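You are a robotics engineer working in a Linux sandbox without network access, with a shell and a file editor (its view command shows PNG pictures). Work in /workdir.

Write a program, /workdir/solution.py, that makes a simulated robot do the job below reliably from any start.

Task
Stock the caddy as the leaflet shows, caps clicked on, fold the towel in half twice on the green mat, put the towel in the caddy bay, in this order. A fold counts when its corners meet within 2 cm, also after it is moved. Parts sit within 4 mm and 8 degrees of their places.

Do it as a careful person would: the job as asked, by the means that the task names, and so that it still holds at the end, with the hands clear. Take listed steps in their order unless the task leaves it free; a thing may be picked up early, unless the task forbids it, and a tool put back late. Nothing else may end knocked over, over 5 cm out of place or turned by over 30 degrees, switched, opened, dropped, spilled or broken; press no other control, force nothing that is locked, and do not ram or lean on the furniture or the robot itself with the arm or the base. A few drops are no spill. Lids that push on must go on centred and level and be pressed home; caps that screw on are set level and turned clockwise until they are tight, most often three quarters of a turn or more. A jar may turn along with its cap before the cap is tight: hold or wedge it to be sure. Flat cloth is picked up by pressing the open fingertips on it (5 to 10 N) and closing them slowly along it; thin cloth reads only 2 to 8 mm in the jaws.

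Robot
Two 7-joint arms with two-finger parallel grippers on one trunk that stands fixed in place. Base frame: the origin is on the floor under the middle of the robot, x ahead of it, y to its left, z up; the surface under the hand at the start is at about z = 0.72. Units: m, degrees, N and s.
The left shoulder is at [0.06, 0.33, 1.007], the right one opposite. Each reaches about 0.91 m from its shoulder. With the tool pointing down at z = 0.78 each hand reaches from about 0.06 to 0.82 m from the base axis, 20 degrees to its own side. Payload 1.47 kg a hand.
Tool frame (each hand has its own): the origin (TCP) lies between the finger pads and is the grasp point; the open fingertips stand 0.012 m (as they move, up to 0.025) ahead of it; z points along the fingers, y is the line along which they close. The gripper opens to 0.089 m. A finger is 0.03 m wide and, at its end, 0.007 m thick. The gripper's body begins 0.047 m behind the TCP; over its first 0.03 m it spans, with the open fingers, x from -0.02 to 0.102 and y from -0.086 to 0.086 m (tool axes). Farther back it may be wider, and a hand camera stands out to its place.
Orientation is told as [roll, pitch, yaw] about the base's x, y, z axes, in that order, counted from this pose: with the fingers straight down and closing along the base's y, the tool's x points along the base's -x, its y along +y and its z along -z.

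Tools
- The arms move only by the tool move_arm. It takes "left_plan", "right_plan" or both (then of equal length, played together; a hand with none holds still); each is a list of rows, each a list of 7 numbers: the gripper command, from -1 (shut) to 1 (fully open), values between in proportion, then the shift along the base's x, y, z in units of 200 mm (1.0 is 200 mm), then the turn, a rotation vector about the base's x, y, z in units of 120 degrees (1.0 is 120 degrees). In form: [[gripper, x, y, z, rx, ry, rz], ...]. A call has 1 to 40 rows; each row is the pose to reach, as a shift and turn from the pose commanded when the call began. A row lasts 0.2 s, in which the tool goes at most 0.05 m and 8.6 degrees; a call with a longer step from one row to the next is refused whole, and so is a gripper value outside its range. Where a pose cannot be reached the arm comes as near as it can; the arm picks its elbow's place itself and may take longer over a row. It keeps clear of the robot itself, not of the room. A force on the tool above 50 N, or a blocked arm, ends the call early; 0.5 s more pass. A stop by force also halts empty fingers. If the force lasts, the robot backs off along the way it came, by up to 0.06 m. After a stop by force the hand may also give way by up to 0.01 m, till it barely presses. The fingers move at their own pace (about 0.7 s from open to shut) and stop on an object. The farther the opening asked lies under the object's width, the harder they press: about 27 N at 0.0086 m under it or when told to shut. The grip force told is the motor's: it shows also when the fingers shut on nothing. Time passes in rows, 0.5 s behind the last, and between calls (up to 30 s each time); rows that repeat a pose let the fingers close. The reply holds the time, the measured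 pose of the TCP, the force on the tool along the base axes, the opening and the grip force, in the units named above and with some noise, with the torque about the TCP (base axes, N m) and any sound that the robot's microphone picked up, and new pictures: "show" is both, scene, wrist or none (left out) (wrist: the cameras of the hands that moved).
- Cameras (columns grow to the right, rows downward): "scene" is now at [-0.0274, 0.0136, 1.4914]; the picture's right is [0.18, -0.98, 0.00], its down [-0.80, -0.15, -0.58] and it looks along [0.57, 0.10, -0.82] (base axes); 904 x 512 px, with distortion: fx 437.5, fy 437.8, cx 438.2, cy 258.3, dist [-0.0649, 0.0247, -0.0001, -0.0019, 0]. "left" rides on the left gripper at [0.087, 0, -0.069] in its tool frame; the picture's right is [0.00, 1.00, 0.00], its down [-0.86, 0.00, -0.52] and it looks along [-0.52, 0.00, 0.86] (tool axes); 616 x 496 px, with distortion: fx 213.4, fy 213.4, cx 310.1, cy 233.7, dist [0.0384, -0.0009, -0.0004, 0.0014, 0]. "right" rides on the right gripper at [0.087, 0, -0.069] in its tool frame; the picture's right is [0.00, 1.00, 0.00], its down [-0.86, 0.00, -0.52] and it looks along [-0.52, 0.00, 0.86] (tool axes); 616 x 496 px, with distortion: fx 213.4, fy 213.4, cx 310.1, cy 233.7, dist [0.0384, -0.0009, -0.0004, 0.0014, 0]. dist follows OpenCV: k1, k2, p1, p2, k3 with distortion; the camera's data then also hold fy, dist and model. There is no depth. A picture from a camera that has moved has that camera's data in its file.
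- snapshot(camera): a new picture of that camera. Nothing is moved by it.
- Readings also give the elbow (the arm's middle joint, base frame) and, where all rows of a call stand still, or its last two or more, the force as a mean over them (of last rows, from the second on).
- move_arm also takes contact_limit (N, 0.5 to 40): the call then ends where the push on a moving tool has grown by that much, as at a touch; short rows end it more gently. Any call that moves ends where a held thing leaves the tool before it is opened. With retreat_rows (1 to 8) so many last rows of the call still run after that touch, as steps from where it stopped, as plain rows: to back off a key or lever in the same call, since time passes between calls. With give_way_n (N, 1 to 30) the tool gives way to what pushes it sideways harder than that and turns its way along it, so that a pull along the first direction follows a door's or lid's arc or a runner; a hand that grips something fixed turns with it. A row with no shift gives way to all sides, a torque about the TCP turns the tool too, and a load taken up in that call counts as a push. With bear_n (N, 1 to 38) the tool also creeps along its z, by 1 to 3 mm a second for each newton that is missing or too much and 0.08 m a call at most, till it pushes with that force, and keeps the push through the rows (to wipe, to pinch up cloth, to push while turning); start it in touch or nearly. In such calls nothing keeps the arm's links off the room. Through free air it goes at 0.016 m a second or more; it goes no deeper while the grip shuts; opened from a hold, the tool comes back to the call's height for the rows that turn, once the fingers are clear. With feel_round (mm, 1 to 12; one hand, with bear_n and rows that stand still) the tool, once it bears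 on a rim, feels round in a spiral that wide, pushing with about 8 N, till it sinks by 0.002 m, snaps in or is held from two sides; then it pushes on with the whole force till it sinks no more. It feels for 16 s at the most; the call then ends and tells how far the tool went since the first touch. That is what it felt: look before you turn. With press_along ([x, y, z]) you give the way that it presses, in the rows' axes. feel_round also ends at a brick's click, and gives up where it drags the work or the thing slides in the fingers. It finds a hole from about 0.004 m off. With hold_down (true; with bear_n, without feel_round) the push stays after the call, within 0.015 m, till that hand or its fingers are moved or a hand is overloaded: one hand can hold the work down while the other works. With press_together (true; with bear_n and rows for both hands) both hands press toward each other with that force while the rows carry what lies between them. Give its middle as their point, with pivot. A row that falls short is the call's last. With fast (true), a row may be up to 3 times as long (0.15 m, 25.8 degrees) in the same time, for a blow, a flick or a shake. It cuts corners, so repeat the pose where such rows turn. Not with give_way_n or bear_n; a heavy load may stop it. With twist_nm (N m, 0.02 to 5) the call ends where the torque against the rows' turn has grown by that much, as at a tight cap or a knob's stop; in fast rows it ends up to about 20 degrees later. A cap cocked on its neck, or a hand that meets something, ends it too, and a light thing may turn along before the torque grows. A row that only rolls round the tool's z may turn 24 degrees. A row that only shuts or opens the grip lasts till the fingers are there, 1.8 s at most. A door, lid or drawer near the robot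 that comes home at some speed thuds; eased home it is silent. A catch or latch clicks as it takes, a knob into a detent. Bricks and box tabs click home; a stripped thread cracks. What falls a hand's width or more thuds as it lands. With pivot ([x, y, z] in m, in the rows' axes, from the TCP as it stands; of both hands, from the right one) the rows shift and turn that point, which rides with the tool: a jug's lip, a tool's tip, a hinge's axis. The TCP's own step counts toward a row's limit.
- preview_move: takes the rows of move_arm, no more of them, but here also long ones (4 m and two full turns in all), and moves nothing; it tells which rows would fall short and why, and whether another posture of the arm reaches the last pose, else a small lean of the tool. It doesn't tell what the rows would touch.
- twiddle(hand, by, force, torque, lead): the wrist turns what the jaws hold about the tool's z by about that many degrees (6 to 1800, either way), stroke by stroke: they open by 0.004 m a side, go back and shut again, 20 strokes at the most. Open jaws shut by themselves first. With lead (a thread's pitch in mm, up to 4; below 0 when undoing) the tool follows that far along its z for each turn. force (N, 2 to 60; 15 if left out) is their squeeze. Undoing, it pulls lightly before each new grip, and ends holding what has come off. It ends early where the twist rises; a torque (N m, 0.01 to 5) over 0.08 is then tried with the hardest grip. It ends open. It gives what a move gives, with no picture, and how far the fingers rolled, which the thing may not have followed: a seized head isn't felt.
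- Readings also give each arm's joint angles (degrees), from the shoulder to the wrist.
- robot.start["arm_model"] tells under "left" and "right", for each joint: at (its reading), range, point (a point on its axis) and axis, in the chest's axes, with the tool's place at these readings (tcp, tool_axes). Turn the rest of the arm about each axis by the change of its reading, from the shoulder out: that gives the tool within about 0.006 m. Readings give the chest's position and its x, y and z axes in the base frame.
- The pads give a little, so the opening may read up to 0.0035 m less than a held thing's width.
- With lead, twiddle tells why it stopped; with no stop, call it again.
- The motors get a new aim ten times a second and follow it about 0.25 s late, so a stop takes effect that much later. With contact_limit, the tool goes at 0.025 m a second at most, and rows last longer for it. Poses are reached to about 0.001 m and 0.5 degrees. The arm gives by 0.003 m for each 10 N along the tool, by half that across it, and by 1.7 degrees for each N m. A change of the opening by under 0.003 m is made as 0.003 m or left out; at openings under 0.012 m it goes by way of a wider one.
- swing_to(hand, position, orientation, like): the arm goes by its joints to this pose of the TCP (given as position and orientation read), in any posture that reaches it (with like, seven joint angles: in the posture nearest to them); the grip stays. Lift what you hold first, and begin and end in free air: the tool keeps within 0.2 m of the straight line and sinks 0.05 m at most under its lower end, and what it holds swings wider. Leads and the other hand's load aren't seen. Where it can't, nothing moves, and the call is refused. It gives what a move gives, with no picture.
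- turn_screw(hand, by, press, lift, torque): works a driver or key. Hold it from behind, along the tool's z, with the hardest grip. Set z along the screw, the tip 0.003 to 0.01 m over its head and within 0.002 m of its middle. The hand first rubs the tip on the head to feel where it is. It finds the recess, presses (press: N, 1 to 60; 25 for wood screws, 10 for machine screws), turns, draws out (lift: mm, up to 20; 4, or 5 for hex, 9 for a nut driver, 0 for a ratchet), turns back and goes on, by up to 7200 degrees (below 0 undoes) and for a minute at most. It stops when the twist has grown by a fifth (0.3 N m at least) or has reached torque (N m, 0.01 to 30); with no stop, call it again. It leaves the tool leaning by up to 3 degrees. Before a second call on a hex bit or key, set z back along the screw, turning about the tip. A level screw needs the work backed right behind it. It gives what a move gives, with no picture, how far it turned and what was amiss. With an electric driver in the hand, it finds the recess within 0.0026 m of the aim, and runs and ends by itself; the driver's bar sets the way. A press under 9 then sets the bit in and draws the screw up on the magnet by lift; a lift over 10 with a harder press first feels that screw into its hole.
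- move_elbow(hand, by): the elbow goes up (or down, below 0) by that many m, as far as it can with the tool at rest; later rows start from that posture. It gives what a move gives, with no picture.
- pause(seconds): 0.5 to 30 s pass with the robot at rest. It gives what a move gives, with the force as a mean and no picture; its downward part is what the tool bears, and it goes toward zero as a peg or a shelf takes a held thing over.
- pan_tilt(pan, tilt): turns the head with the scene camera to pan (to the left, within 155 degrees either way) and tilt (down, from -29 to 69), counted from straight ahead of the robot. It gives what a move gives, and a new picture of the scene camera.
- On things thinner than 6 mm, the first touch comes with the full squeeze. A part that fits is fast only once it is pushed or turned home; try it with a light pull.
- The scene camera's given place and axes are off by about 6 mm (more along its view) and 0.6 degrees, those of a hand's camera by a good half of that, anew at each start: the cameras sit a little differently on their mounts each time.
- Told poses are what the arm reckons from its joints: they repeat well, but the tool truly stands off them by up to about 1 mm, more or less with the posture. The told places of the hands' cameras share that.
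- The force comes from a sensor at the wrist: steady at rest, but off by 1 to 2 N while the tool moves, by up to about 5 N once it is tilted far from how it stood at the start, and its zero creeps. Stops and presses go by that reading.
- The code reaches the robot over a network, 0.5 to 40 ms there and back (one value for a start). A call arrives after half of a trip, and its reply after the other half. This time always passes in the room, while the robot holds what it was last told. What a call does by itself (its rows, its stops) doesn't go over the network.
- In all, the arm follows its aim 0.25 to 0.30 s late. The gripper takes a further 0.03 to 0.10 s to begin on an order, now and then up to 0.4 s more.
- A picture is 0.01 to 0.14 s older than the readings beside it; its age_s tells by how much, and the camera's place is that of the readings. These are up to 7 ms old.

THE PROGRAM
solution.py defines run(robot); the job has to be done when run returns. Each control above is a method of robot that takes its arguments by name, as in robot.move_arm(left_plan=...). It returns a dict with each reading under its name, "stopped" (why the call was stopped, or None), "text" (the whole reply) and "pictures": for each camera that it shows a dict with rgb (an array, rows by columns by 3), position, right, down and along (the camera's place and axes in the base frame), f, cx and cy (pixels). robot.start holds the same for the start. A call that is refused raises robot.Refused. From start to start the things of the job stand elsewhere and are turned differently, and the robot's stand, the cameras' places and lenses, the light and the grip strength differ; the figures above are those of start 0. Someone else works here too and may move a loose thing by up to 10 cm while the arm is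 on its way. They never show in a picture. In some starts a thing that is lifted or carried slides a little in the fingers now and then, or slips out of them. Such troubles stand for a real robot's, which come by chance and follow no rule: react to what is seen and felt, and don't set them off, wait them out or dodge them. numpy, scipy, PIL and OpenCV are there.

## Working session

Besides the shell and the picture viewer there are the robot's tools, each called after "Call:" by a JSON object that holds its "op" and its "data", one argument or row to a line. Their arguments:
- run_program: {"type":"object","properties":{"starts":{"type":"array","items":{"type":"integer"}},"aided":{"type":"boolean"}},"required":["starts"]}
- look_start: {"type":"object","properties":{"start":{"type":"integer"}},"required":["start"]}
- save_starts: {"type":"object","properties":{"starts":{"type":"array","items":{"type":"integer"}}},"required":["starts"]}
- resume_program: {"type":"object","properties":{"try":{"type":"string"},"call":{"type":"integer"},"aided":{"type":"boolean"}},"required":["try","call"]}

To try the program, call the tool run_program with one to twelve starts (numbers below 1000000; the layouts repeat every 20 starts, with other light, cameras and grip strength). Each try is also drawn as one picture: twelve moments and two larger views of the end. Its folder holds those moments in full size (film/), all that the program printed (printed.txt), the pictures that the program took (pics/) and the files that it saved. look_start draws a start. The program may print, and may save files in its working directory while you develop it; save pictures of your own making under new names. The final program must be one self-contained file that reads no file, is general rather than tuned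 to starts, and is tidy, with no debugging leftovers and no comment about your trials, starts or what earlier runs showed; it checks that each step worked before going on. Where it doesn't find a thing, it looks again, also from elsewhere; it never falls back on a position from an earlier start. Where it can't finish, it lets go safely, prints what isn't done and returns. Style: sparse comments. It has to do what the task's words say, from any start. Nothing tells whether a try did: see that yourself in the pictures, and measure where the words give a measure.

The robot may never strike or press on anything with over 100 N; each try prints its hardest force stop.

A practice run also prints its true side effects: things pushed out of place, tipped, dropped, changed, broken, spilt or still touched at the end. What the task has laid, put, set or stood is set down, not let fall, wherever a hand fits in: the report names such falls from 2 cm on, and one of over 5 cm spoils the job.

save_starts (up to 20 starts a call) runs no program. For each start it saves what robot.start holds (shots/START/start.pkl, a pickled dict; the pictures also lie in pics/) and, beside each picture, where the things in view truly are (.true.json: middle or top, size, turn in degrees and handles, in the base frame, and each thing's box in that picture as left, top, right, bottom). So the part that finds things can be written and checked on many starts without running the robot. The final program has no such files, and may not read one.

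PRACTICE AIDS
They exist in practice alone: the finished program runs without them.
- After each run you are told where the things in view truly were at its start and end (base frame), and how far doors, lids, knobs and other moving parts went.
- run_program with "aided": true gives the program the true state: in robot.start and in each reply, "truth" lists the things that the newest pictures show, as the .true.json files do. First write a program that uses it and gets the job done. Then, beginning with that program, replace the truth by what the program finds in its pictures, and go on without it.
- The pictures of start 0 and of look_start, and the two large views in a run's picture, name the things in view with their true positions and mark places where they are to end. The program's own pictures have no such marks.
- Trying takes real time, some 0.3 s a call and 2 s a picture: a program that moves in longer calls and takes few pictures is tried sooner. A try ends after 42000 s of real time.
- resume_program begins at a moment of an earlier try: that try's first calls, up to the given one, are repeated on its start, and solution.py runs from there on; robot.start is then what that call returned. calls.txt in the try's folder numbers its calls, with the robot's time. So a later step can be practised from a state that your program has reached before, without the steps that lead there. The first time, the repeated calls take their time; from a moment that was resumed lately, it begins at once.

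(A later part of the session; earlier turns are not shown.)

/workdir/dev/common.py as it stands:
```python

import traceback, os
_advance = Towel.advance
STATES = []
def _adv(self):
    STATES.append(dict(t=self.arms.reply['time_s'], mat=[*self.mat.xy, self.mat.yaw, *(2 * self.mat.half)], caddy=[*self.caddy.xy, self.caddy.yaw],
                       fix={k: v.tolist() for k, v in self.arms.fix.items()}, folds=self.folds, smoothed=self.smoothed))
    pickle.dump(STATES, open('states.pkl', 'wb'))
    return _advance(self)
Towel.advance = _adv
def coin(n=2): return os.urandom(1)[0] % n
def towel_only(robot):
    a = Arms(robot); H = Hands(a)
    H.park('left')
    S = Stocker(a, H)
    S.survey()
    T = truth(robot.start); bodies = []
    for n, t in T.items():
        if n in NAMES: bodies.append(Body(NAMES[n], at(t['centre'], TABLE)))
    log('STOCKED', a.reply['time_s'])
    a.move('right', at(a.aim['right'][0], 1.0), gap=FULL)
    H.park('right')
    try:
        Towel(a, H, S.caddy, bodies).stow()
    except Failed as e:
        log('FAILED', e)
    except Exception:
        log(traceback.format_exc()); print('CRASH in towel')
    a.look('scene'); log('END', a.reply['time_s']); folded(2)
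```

View /workdir/tmp/a.png

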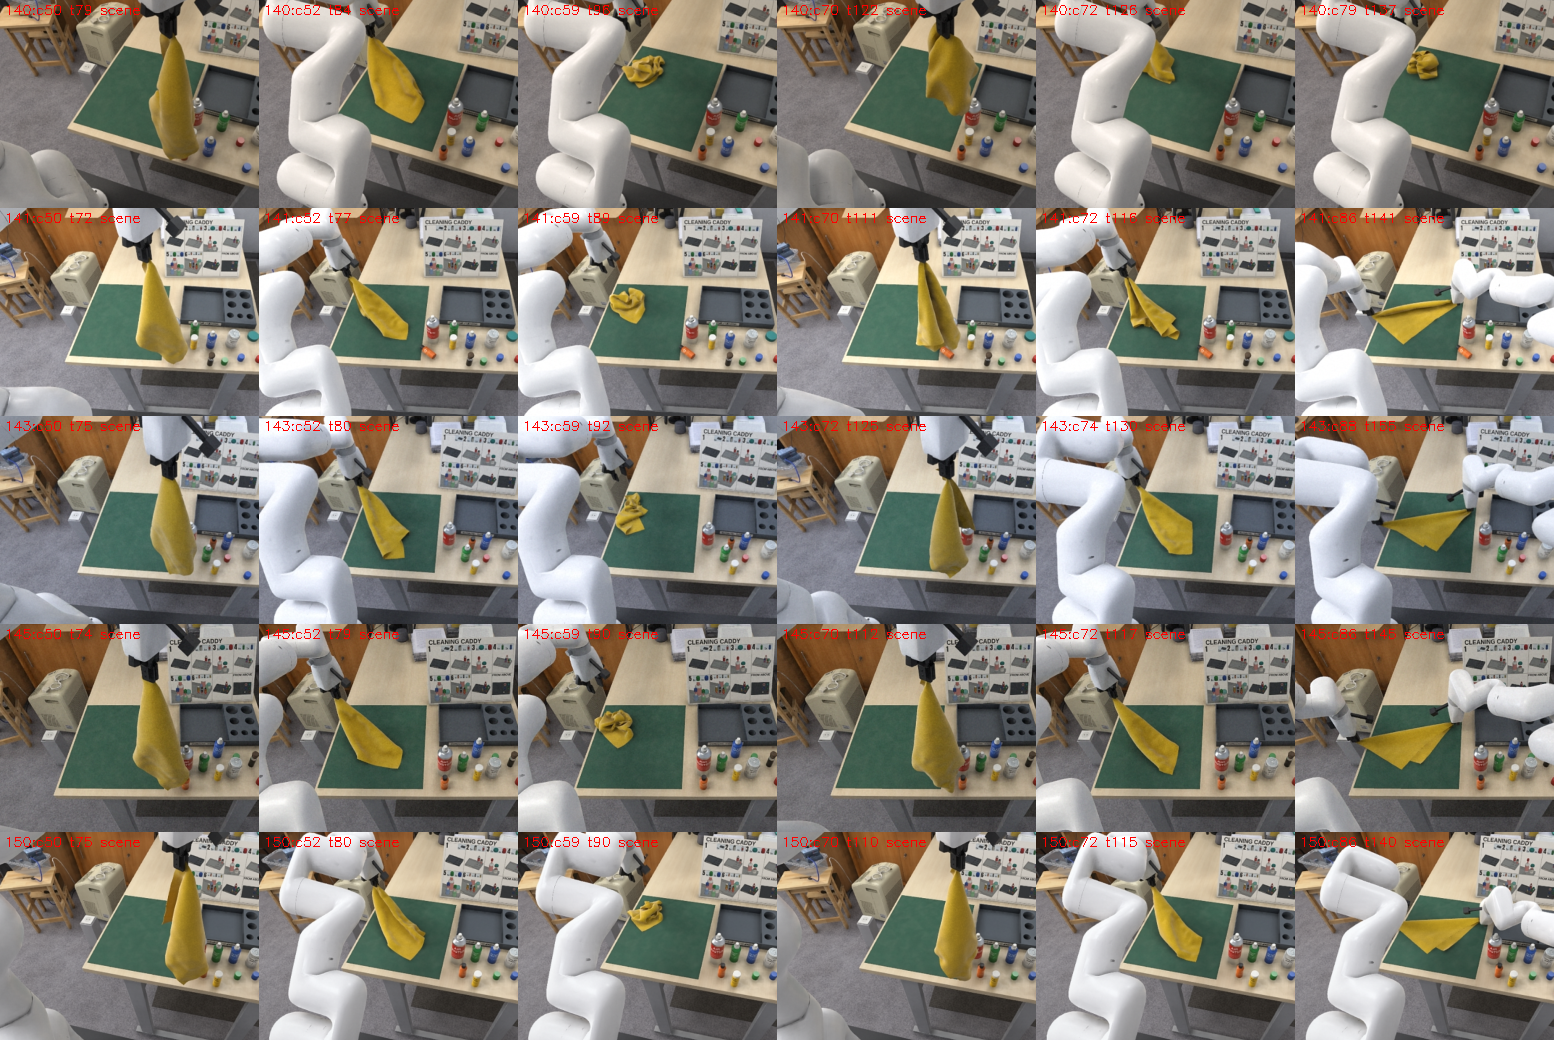

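```bash
cd /workdir && wc -l src/*.py dev/dbg.py dev/common.py && cat src/00_head.py src/10_motion.py
```

```text
   67 src/00_head.py
  185 src/10_motion.py
  139 src/20_caddy.py
  293 src/30_parts.py
   81 src/35_grips.py
  164 src/40_mat.py
   67 src/50_cloth.py
  369 src/60_towel.py
  343 src/70_stock.py
  111 dev/dbg.py
   29 dev/common.py
 1848 total
"""Stock the cleaning caddy, fold the towel twice on the mat and lay it in the caddy's bay."""
import functools
import itertools
import math

import cv2
import numpy as np
from scipy import ndimage, optimize, stats
from scipy.spatial.transform import Rotation as Rot

TABLE = 0.72
MAT = TABLE + 0.002
HANDS = ('left', 'right')
SIDES = {'left': 1, 'right': -1}
FULL = 0.089
TOOL_AT_REST = np.diag([-1.0, 1.0, -1.0])
UP = np.array([0.0, 0.0, 1.0])


class Failed(Exception):
    """The job can't be finished."""


class Missed(Exception):
    """A step went wrong, but can be tried again after a fresh look."""


def unit(v):
    return np.asarray(v, float) / max(np.linalg.norm(v), 1e-12)


def at(xy, z):
    return np.array([xy[0], xy[1], z], float)


def heading(v):
    return math.degrees(math.atan2(v[1], v[0]))


def toward(angle):
    return np.array([math.cos(math.radians(angle)), math.sin(math.radians(angle))])


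def wrap(angle):
    return (angle + 180) % 360 - 180


def turn2(angle):
    c, s = toward(angle)
    return np.array([[c, -s], [s, c]])


def attitude(yaw, pitch=0.0):
    return Rot.from_euler('xyz', [0, pitch, yaw], degrees=True)


def lean(tilt, direction):
    """Rotation that swings the fingers by tilt degrees toward a compass direction."""
    return Rot.from_rotvec(at(toward(direction - 90), 0) * math.radians(tilt))


def split(rot):
    """A hand's rotation as a lean (rotation vector) and a yaw."""
    axis = rot.apply(UP)
    tilt = unit(np.cross(UP, axis)) * math.acos(np.clip(axis[2], -1, 1))
    return tilt, math.degrees((Rot.from_rotvec(-tilt) * rot).as_rotvec()[2])


# ---------------------------------------------------------------- cameras and arms

class View:
    """A picture with its camera; fix is the mounting error (shift, rotation vector), gap the hand's opening."""

    def __init__(self, picture, fix=np.zeros(6), gap=None):
        self.picture, self.fix, self.gap = picture, fix, gap
        self.rgb = picture['rgb']
        axes = np.array([picture['right'], picture['down'], picture['along']], float)
        self.pos = np.array(picture['position'], float) + fix[:3] @ axes
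        self.axes = Rot.from_rotvec(fix[3:]).as_matrix() @ axes
        self.f = np.array([picture['f'], picture.get('fy', picture['f'])], float)
        self.centre = np.array([picture['cx'], picture['cy']], float)
        self.dist = np.array(picture.get('dist', np.zeros(5)), float)

    def with_fix(self, fix):
        return View(self.picture, fix, self.gap)

    def project(self, points):
        q = (np.asarray(points, float) - self.pos) @ self.axes.T
        depth = np.maximum(q[..., 2], 1e-6)
        x, y = np.clip(q[..., 0] / depth, -2.2, 2.2), np.clip(q[..., 1] / depth, -2.2, 2.2)
        k1, k2, p1, p2, k3 = self.dist
        r2 = x * x + y * y
        gain = 1 + r2 * (k1 + r2 * (k2 + r2 * k3))
        return np.stack([x * gain + 2 * p1 * x * y + p2 * (r2 + 2 * x * x),
                         y * gain + 2 * p2 * x * y + p1 * (r2 + 2 * y * y)], -1) * self.f + self.centre

    def rays(self, pixels):
        pixels = np.asarray(pixels, float)
        lens = np.array([[self.f[0], 0, self.centre[0]], [0, self.f[1], self.centre[1]], [0, 0, 1]])
        flat = cv2.undistortPointsIter(pixels.reshape(-1, 1, 2), lens, self.dist, None, None, (3, 20, 1e-9))
        rays = np.c_[flat.reshape(-1, 2), np.ones(len(flat))] @ self.axes
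        return (rays / np.linalg.norm(rays, axis=1)[:, None]).reshape(pixels.shape[:-1] + (3,))

    def on_level(self, pixels, z):
        rays = self.rays(pixels)
        return self.pos + rays * ((z - self.pos[2]) / rays[..., 2])[..., None]

    def sample(self, image, points, outside=0):
        uv = self.project(points).astype(np.float32)
        grid = uv.reshape(-1, uv.shape[-2], 2)
        values = cv2.remap(image, grid, None, cv2.INTER_LINEAR, borderValue=(outside,) * 4)
        return values.reshape(uv.shape[:-1] + image.shape[2:])


class Chain:
    """Kinematics of one arm."""

    def __init__(self, model, chest):
        self.at = np.radians(model['at'])
        self.low, self.high = np.radians(model['range']).T
        self.points = np.array(model['point']) + chest
        self.axes = np.array([unit(a) for a in model['axis']])
        self.skews = np.array([np.cross(np.eye(3), a) for a in self.axes])
        self.tcp = np.array(model['tcp']) + chest
        self.tool = Rot.from_matrix(np.array(model['tool_axes']).T).as_matrix()
        self.shoulder = self.points[0]
        self.side = np.sign(self.shoulder[1])

    def forward(self, joints):
        rot, shift, points, axes = np.eye(3), np.zeros(3), [], []
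        for axis, skew, point, angle in zip(self.axes, self.skews, self.points, joints - self.at):
            points.append(rot @ point + shift)
            axes.append(rot @ axis)
            step = np.eye(3) + math.sin(angle) * skew + (1 - math.cos(angle)) * skew @ skew
            shift = shift + rot @ (point - step @ point)
            rot = rot @ step
        return rot @ self.tcp + shift, rot @ self.tool, np.array(points), np.array(axes)

    def wrist(self, pos, rot):
        return pos + rot.apply([0, 0, 0.245])

    def twist(self, pos, rot):
        """Rough angle of the last joint with the elbow up."""
        return wrap(180 + self.side * (split(rot)[1] - heading(self.wrist(pos, rot) - self.shoulder)))

    def posture(self, pos, rot, elbow=0.0, bent=30.0):
        """Joint angles for a pose with joint 3 held at elbow degrees, or None."""
        first = -self.side * heading(self.wrist(pos, rot) - self.shoulder)
        joints = np.radians([first - 0.8 * elbow, 30, elbow, 85, 0, 60, self.twist(pos, rot)])
        aim, free = rot.as_matrix() @ TOOL_AT_REST, [0, 1, 3, 4, 5, 6]
        for _ in range(30):
            tcp, tool, points, axes = self.forward(joints)
            error = np.r_[pos - tcp, 0.3 * cv2.Rodrigues(aim @ tool.T)[0].ravel()]
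            if np.linalg.norm(error) < 3e-4:
                joints = np.degrees(joints)
                joints[6] = wrap(joints[6])
                inside = np.all((joints > np.degrees(self.low) + 6) & (joints < np.degrees(self.high) - 6))
                return joints if inside and joints[3] > bent else None
            jacobian = np.c_[np.cross(axes, tcp - points), 0.3 * axes].T[:, free]
            step = jacobian.T @ np.linalg.solve(jacobian @ jacobian.T + 1e-4 * np.eye(6), error)
            joints[free] += step * min(1, 0.5 / np.abs(step).max())
        return None


class Arms:
    """Absolute moves on top of the robot's relative rows."""

    def __init__(self, robot):
        self.robot = robot
        self.reply = robot.start
        chest = np.array(self.reply['chest position'])
        self.chain = {h: Chain(robot.start['arm_model'][h], chest) for h in HANDS}
        self.gap = {h: FULL for h in HANDS}
        self.aim = {h: self.pose(h) for h in HANDS}
        self.fix = {name: np.zeros(6) for name in (*HANDS, 'scene')}
        self.short = False
        self.snaps = 0

    def pose(self, hand):
        return (np.array(self.reply[hand + '_position'], float),
                Rot.from_euler('xyz', self.reply[hand + '_orientation'], degrees=True))

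    def force(self, hand):
        return np.array(self.reply[hand + '_force'], float)

    def opening(self, hand):
        return self.reply[hand + '_opening']

    def look(self, camera):
        picture = self.robot.snapshot(camera=camera)['pictures'][camera]
        return View(picture, self.fix[camera], self.opening(camera) if camera in HANDS else None)

    def line(self, hand, pos=None, rot=None, gap=None, step=0.045, count=None, start=None):
        """Rows (position, rotation, gap) along a straight line, turning the way the wrist can."""
        pos0, rot0 = start[:2] if start else self.aim[hand]
        pos = pos0 if pos is None else np.array(pos, float)
        rot = rot0 if rot is None else rot
        gap = (start[2] if start else self.gap[hand]) if gap is None else gap
        (tilt0, yaw0), (tilt, yaw) = split(rot0), split(rot)
        chain = self.chain[hand]
        wanted = chain.side * (chain.twist(pos, rot) - chain.twist(pos0, rot0))
        turn = wrap(yaw - yaw0)
        if abs(turn) > 5:
            turn = wanted + wrap(turn - wanted)
        angle = math.hypot(turn, math.degrees(np.linalg.norm(tilt - tilt0)))
        count = max(count or 1, math.ceil(np.linalg.norm(pos - pos0) / step), math.ceil(angle / 7.5))
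        return [(pos0 + (pos - pos0) * t, Rot.from_rotvec(tilt0 + (tilt - tilt0) * t) * attitude(yaw0 + turn * t), gap)
                for t in np.arange(1, count + 1) / count]

    def play(self, ways, **options):
        """Run the rows of one or both hands; True if all of them ran."""
        count = max(len(way) for way in ways.values())
        ways = {h: list(way) + [way[-1]] * (count - len(way)) for h, way in ways.items()}
        first = 0
        while first < count:
            plans = {h: [[min(1.0, 2 * gap / FULL - 1), *((pos - self.aim[h][0]) / 0.2),
                          *(np.degrees((rot * self.aim[h][1].inv()).as_rotvec()) / 120)]
                         for pos, rot, gap in way[first:first + 40]] for h, way in ways.items()}
            size = min(next((i for i, row in enumerate(plan) if np.linalg.norm(row[4:]) > 1.4), len(plan))
                       for plan in plans.values())
            self.reply = self.robot.move_arm(
                **{h + '_plan': np.array(plan[:size]).tolist() for h, plan in plans.items()}, **options)
            first += size
            self.short = 'out of reach' in self.reply['text']
            self.snaps += 'snap' in self.reply['text'] or 'click' in self.reply['text']
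            astray = self.short or bool(self.reply['stopped'])
            for h, way in ways.items():
                pos, rot, self.gap[h] = way[first - 1]
                drifted = np.linalg.norm(self.force(h)) < 2 and np.linalg.norm(self.pose(h)[0] - pos) > 0.002
                self.aim[h] = self.pose(h) if astray or drifted or 'bear_n' in options else (pos, rot)
            if astray:
                return False
        return True

    def move(self, hand, pos=None, rot=None, gap=None, step=0.045, count=None, **options):
        return self.play({hand: self.line(hand, pos, rot, gap, step, count)}, **options)

    def swing(self, hand, pos, rot):
        """Go by the joints to a pose in free air, in a known posture."""
        postures = (self.chain[hand].posture(pos, rot, elbow) for elbow in (0, -20, 20))
        joints = next((joints for joints in postures if joints is not None), None)
        if joints is None:
            return False
        try:
            self.reply = self.robot.swing_to(hand=hand, position=[float(v) for v in pos], like=joints.tolist(),
                                             orientation=rot.as_euler('xyz', degrees=True).tolist())
        except self.robot.Refused:
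            return False
        arrived = np.linalg.norm(self.pose(hand)[0] - pos) < 0.004 and not self.reply['stopped']
        self.aim[hand] = (np.array(pos, float), rot) if arrived else self.pose(hand)
        return arrived
```

```bash
cd /workdir && cat src/40_mat.py src/50_cloth.py
```

```text
# ---------------------------------------------------------------- the mat and the towel in pictures

class Mat:
    def __init__(self, x, y, yaw, depth, width):
        self.xy, self.yaw, self.half = np.array([x, y], float), float(yaw), np.array([depth, width]) / 2

    def world(self, uv):
        return self.xy + np.asarray(uv, float) @ turn2(self.yaw).T

    def local(self, xy):
        return (np.asarray(xy, float) - self.xy) @ turn2(self.yaw)


def channels(view):
    return cv2.split(cv2.GaussianBlur(view.rgb.astype(np.float32), (0, 0), 0.7) + 1)


def green_map(view):
    r, g, b = channels(view)
    return ramp(g / r, 1.15, 1.3) * ramp(g / b, 0.9, 1.0) * ramp(g, 15, 25)


def yellow_map(view):
    r, g, b = channels(view)
    return ramp(b / np.minimum(r, g), 0.62, 0.42) * ramp(g / r, 1.3, 1.15) * ramp(g / r, 0.55, 0.62) * ramp(g, 20, 30)


def largest_patch(mask):
    labels, count = ndimage.label(mask)
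    return labels == 1 + np.bincount(labels.ravel(), minlength=2)[1:].argmax() if count else mask


def spot_mat(view):
    """The mat's rough place in a picture of the table, or None."""
    grid = level_grid((0.6, 0.2), (0.4, 0.6), 0.004, MAT)
    green = largest_patch(ndimage.binary_opening(view.sample(green_map(view), grid) > 0.5, iterations=3))
    if green.sum() * 0.004 ** 2 < 0.05:
        return None
    centre, size, angle = cv2.minAreaRect(grid[green][:, :2].astype(np.float32))
    quarter = round(angle / 90)
    return Mat(*centre, angle - 90 * quarter, *(size[::-1] if quarter % 2 else size))


def mat_rims(view, mat, reach):
    """Pixels on the mat's edges, each with its edge's outward normal in the mat's axes."""
    grey, green = log_grey(view), green_map(view)
    offsets = np.linspace(-reach, reach, 25)
    pixels, normals = [], []
    for normal in np.array([(1, 0), (0, 1), (-1, 0), (0, -1)]):
        line = (normal + np.linspace(-0.95, 0.95, 40)[:, None] * normal[::-1]) * mat.half
        inner, outer = (view.sample(grey, lifted(mat.world(line[:, None] + (offsets + d)[:, None] * normal), MAT), 9)
                        for d in (-0.001, 0.001))
        offset, strength = peak_offsets(np.exp(outer) - np.exp(inner), offsets)
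        rim = line + offset[:, None] * normal
        keep = (strength > 12) & (outer.max(1) < 8) & (view.sample(green, lifted(mat.world(rim - 0.006 * normal), MAT)) > 0.5)
        rim = view.project(lifted(mat.world(rim), MAT))
        keep &= in_sight(view, rim)
        pixels.append(rim[keep])
        normals.append(np.tile(normal, (keep.sum(), 1)))
    return np.vstack(pixels), np.vstack(normals)


def fit_mat(views, mat):
    """Refine the mat and the mounting errors of the cameras in views {camera: [view, ...]} together."""
    prior = np.concatenate([[*mat.xy, mat.yaw, *(2 * mat.half)], *(seen[0].fix for seen in views.values())])
    spread = np.array([0.03, 0.03, 5, 0.03, 0.03] + [0.005, 0.005, 0.005, 0.009, 0.009, 0.009] * len(views))

    def unpack(values):
        return Mat(*values[:5]), [view.with_fix(fix) for fix, seen in zip(values[5:].reshape(-1, 6), views.values())
                                  for view in seen]

    def misfit(values, rims):
        mat, fixed = unpack(values)
        errors = [(mat.local(view.on_level(pixels, MAT)[:, :2]) * normals).sum(1) - np.abs(normals) @ mat.half
                  for view, (pixels, normals) in zip(fixed, rims) if len(pixels)]
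        return np.concatenate([*errors, (values - prior) / spread * 0.001])

    state = prior
    for reach in (0.03, 0.012, 0.005, 0.003):
        mat, fixed = unpack(state)
        rims = [mat_rims(view, mat, reach) for view in fixed]
        state = optimize.least_squares(misfit, state, args=(rims,), loss='cauchy', f_scale=reach / 4, x_scale=spread,
                                       max_nfev=15).x
    return Mat(*state[:5]), dict(zip(views, state[5:].reshape(-1, 6)))


def towel_in(view, centre, half, cell, z=MAT + 0.002):
    grid = level_grid(centre, half, cell, z)
    mask = (view.sample(yellow_map(view), grid) > 0.5) & in_sight(view, view.project(grid))
    return Outline(grid[largest_patch(ndimage.binary_opening(mask))][:, :2], cell, view.pos - z * UP)


class Outline:
    """The points of a level that the towel covers, as seen from eye (with its height over that level)."""

    def __init__(self, points, cell, eye):
        if len(points) * cell ** 2 < 2e-4:
            raise Missed('the towel is not where it was')
        self.points, self.cell, self.eye = points, cell, eye
        self.area = len(points) * cell ** 2

    def near(self, point, radius):
        return self.points[np.linalg.norm(self.points - point, axis=1) < radius]

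    def angle(self, tip):
        """The angle that the cloth fills round a point."""
        return 360 * len(self.near(tip, 0.04)) * self.cell ** 2 / (math.pi * 0.04 ** 2)

    def tip(self, inward):
        """The outermost point against a compass direction, and the direction in which the cloth lies from it."""
        points = self.points
        for _ in range(2):
            depth = points @ toward(inward)
            tip = points[depth < depth.min() + 0.004].mean(0)
            tip += toward(inward) * (depth.min() - tip @ toward(inward))
            points = self.near(tip, 0.045)
            inward += np.clip(wrap(heading(points.mean(0) - tip) - inward), -20, 20) if len(points) else 0
        return tip, inward

    def quad(self, axis, thick):
        """The figure of four straight edges that fits a towel so thick, lying roughly along a compass direction."""
        axis += (cv2.minAreaRect(self.points.astype(np.float32))[2] - axis + 45) % 90 - 45
        lines = []
        for normal in (axis + turn for turn in (0, 90, 180, 270)):
            out, along = (self.points @ turn2(normal)).T
            bins = np.linspace(*(along.min() + np.ptp(along) * np.array([0.12, 0.88])), 13)
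            rim = [out[(along >= a) & (along < b)].max(initial=out.min()) for a, b in zip(bins, bins[1:])]
            slope, offset = stats.siegelslopes(rim, (bins[1:] + bins[:-1]) / 2)
            offset -= thick * max(0, offset + slope * bins[6] - self.eye[:2] @ toward(normal)) / self.eye[2]
            lines.append((*(toward(normal) - np.clip(slope, -0.5, 0.5) * toward(normal + 90)),
                          offset + (slope - np.clip(slope, -0.5, 0.5)) * bins[6]))
        return Quad(np.array([np.linalg.solve(both[:, :2], both[:, 2]) for both in np.stack([lines, np.roll(lines, -1, 0)], 1)]), self)


class Quad:
    """Corners in the order front left, back left, back right, front right; the front is along the axis."""

    def __init__(self, corners, outline):
        self.corners, self.outline = corners, outline
        self.sides = np.linalg.norm(corners - np.roll(corners, -1, 0), axis=1)
        self.front, self.back = corners[[0, 3]], corners[[1, 2]]
        self.axis = heading(self.front.mean(0) - self.back.mean(0))

    def fits(self, lengths, widths):
        """Whether it is a rectangle with its sides in these ranges, filled to its corners."""
        skew = np.ptp(np.linalg.norm(self.corners[:2] - self.corners[2:], axis=1))
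        gaps = [np.linalg.norm(self.outline.points - corner, axis=1).min() for corner in self.corners]
        filled = self.outline.area / max(cv2.contourArea(self.corners.astype(np.float32)), 1e-6)
        log('   quad', self.corners.round(3).tolist(), 'sides', self.sides.round(3), 'skew %.3f' % skew, 'gaps', np.round(gaps, 3), 'filled %.3f' % filled)
        return (all(low < side < high for side, (low, high) in zip(self.sides, (lengths, widths) * 2))
                and skew < 0.035 and max(gaps) < 0.025 and abs(filled - 1.02) < 0.08)


def seam(view, centre, direction):
    """How plainly an edge that lies on more cloth runs in about a compass direction near a point."""
    grey, yellow, best = np.log(view.rgb[..., :2].astype(np.float32).mean(2) + 6), yellow_map(view), 0.0
    for angle in direction + np.arange(-18, 19, 2):
        grid = lifted(centre + level_grid((0, 0), 0.11, 0.0015, 0)[..., :2] @ turn2(angle).T, MAT + 0.003)
        inside = ndimage.minimum_filter(view.sample(yellow, grid) > 0.5, (41, 11), mode='constant')
        shade = ndimage.uniform_filter1d(view.sample(grey, grid), 41, axis=0)
        best = max(best, (np.minimum(np.roll(shade, 2, 1), np.roll(shade, -2, 1)) - shade)[inside].max(initial=0))
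    return best


# ---------------------------------------------------------------- fingertip moves

TIP = 0.025
FINGER = 0.015


def gentle(poses):
    return all(np.linalg.norm(b[0] - a[0]) < 0.048 and (b[1] * a[1].inv()).magnitude() < math.radians(8.2)
               for a, b in zip(poses, poses[1:]))


class Hands:
    """Moves of the fingertips. A stance is (tip, nose, pitch, roll): the compass direction of the hand's camera
    side, how far the fingers point that way, and how far to the left of it. The hands lean further where their
    reach needs it."""

    def __init__(self, arms):
        self.arms = arms
        self.bearing, self.parked = {}, set()

    def tip(self, hand):
        pos, rot = self.arms.aim[hand]
        return pos - rot.apply(UP) * TIP

    def pose(self, hand, tip, nose, pitch, roll=0):
        rot = lean(roll, nose + 90) * attitude(nose + 180, pitch)
        home, axis = self.arms.chain[hand].shoulder - tip, rot.apply(UP)
        far = np.linalg.norm(home)
        least, most = np.arccos(np.clip((far ** 2 + 0.27 ** 2 - np.array([0.3, 0.695]) ** 2) / (2 * far * 0.27), -1, 0.97))
        angle = math.acos(axis @ home / far)
        rot = Rot.from_rotvec(unit(np.cross(home, axis)) * (np.clip(angle, least, most) - angle)) * rot
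        return tip + rot.apply(UP) * TIP, rot

    def enter(self, hand, tip, nose, pitch=0):
        arrived = self.arms.swing(hand, *self.pose(hand, np.array(tip, float), nose, pitch))
        if arrived:
            self.bearing[hand] = (nose, pitch, 0)
            self.parked.discard(hand)
        return arrived

    def park(self, hand):
        if hand not in self.parked and self.enter(hand, [0.3, SIDES[hand] * 0.55, 1.03], 0):
            self.parked.add(hand)
        return hand in self.parked

    def go(self, ways, step=0.04, gap=None, **options):
        """Follow ways {hand: [stance, ...]} of equal length together; a stance may be cut short."""
        arms = self.arms
        rows = {h: [(*arms.aim[h], None)] for h in ways}
        last = {h: (self.tip(h), *self.bearing[h]) for h in ways}
        for goals in zip(*ways.values()):
            goals = {h: (np.array(goal[0], float), *goal[1:], *last[h][len(goal):]) for h, goal in zip(ways, goals)}
            least = max(math.ceil(np.linalg.norm(goals[h][0] - last[h][0]) / step - 1e-6) for h in ways) or 1
            for count in range(least, least + 60):
                legs = {h: [self.pose(h, *(a + (b - a) * t for a, b in zip(last[h], goals[h])))
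                            for t in np.arange(1, count + 1) / count] for h in ways}
                if all(gentle(legs[h]) and gentle([self.pose(h, *last[h]), legs[h][0]]) for h in ways):
                    break
            for h in ways:
                if not gentle([rows[h][-1], legs[h][0]]):
                    legs[h] = arms.line(h, *legs[h][0], start=rows[h][-1]) + legs[h][1:]
                rows[h] += [(*leg[:2], arms.gap[h] if gap is None else gap) for leg in legs[h]]
            last = goals
        self.bearing.update({h: last[h][1:] for h in ways})
        return arms.play({h: rows[h][1:] for h in ways}, **options)
```

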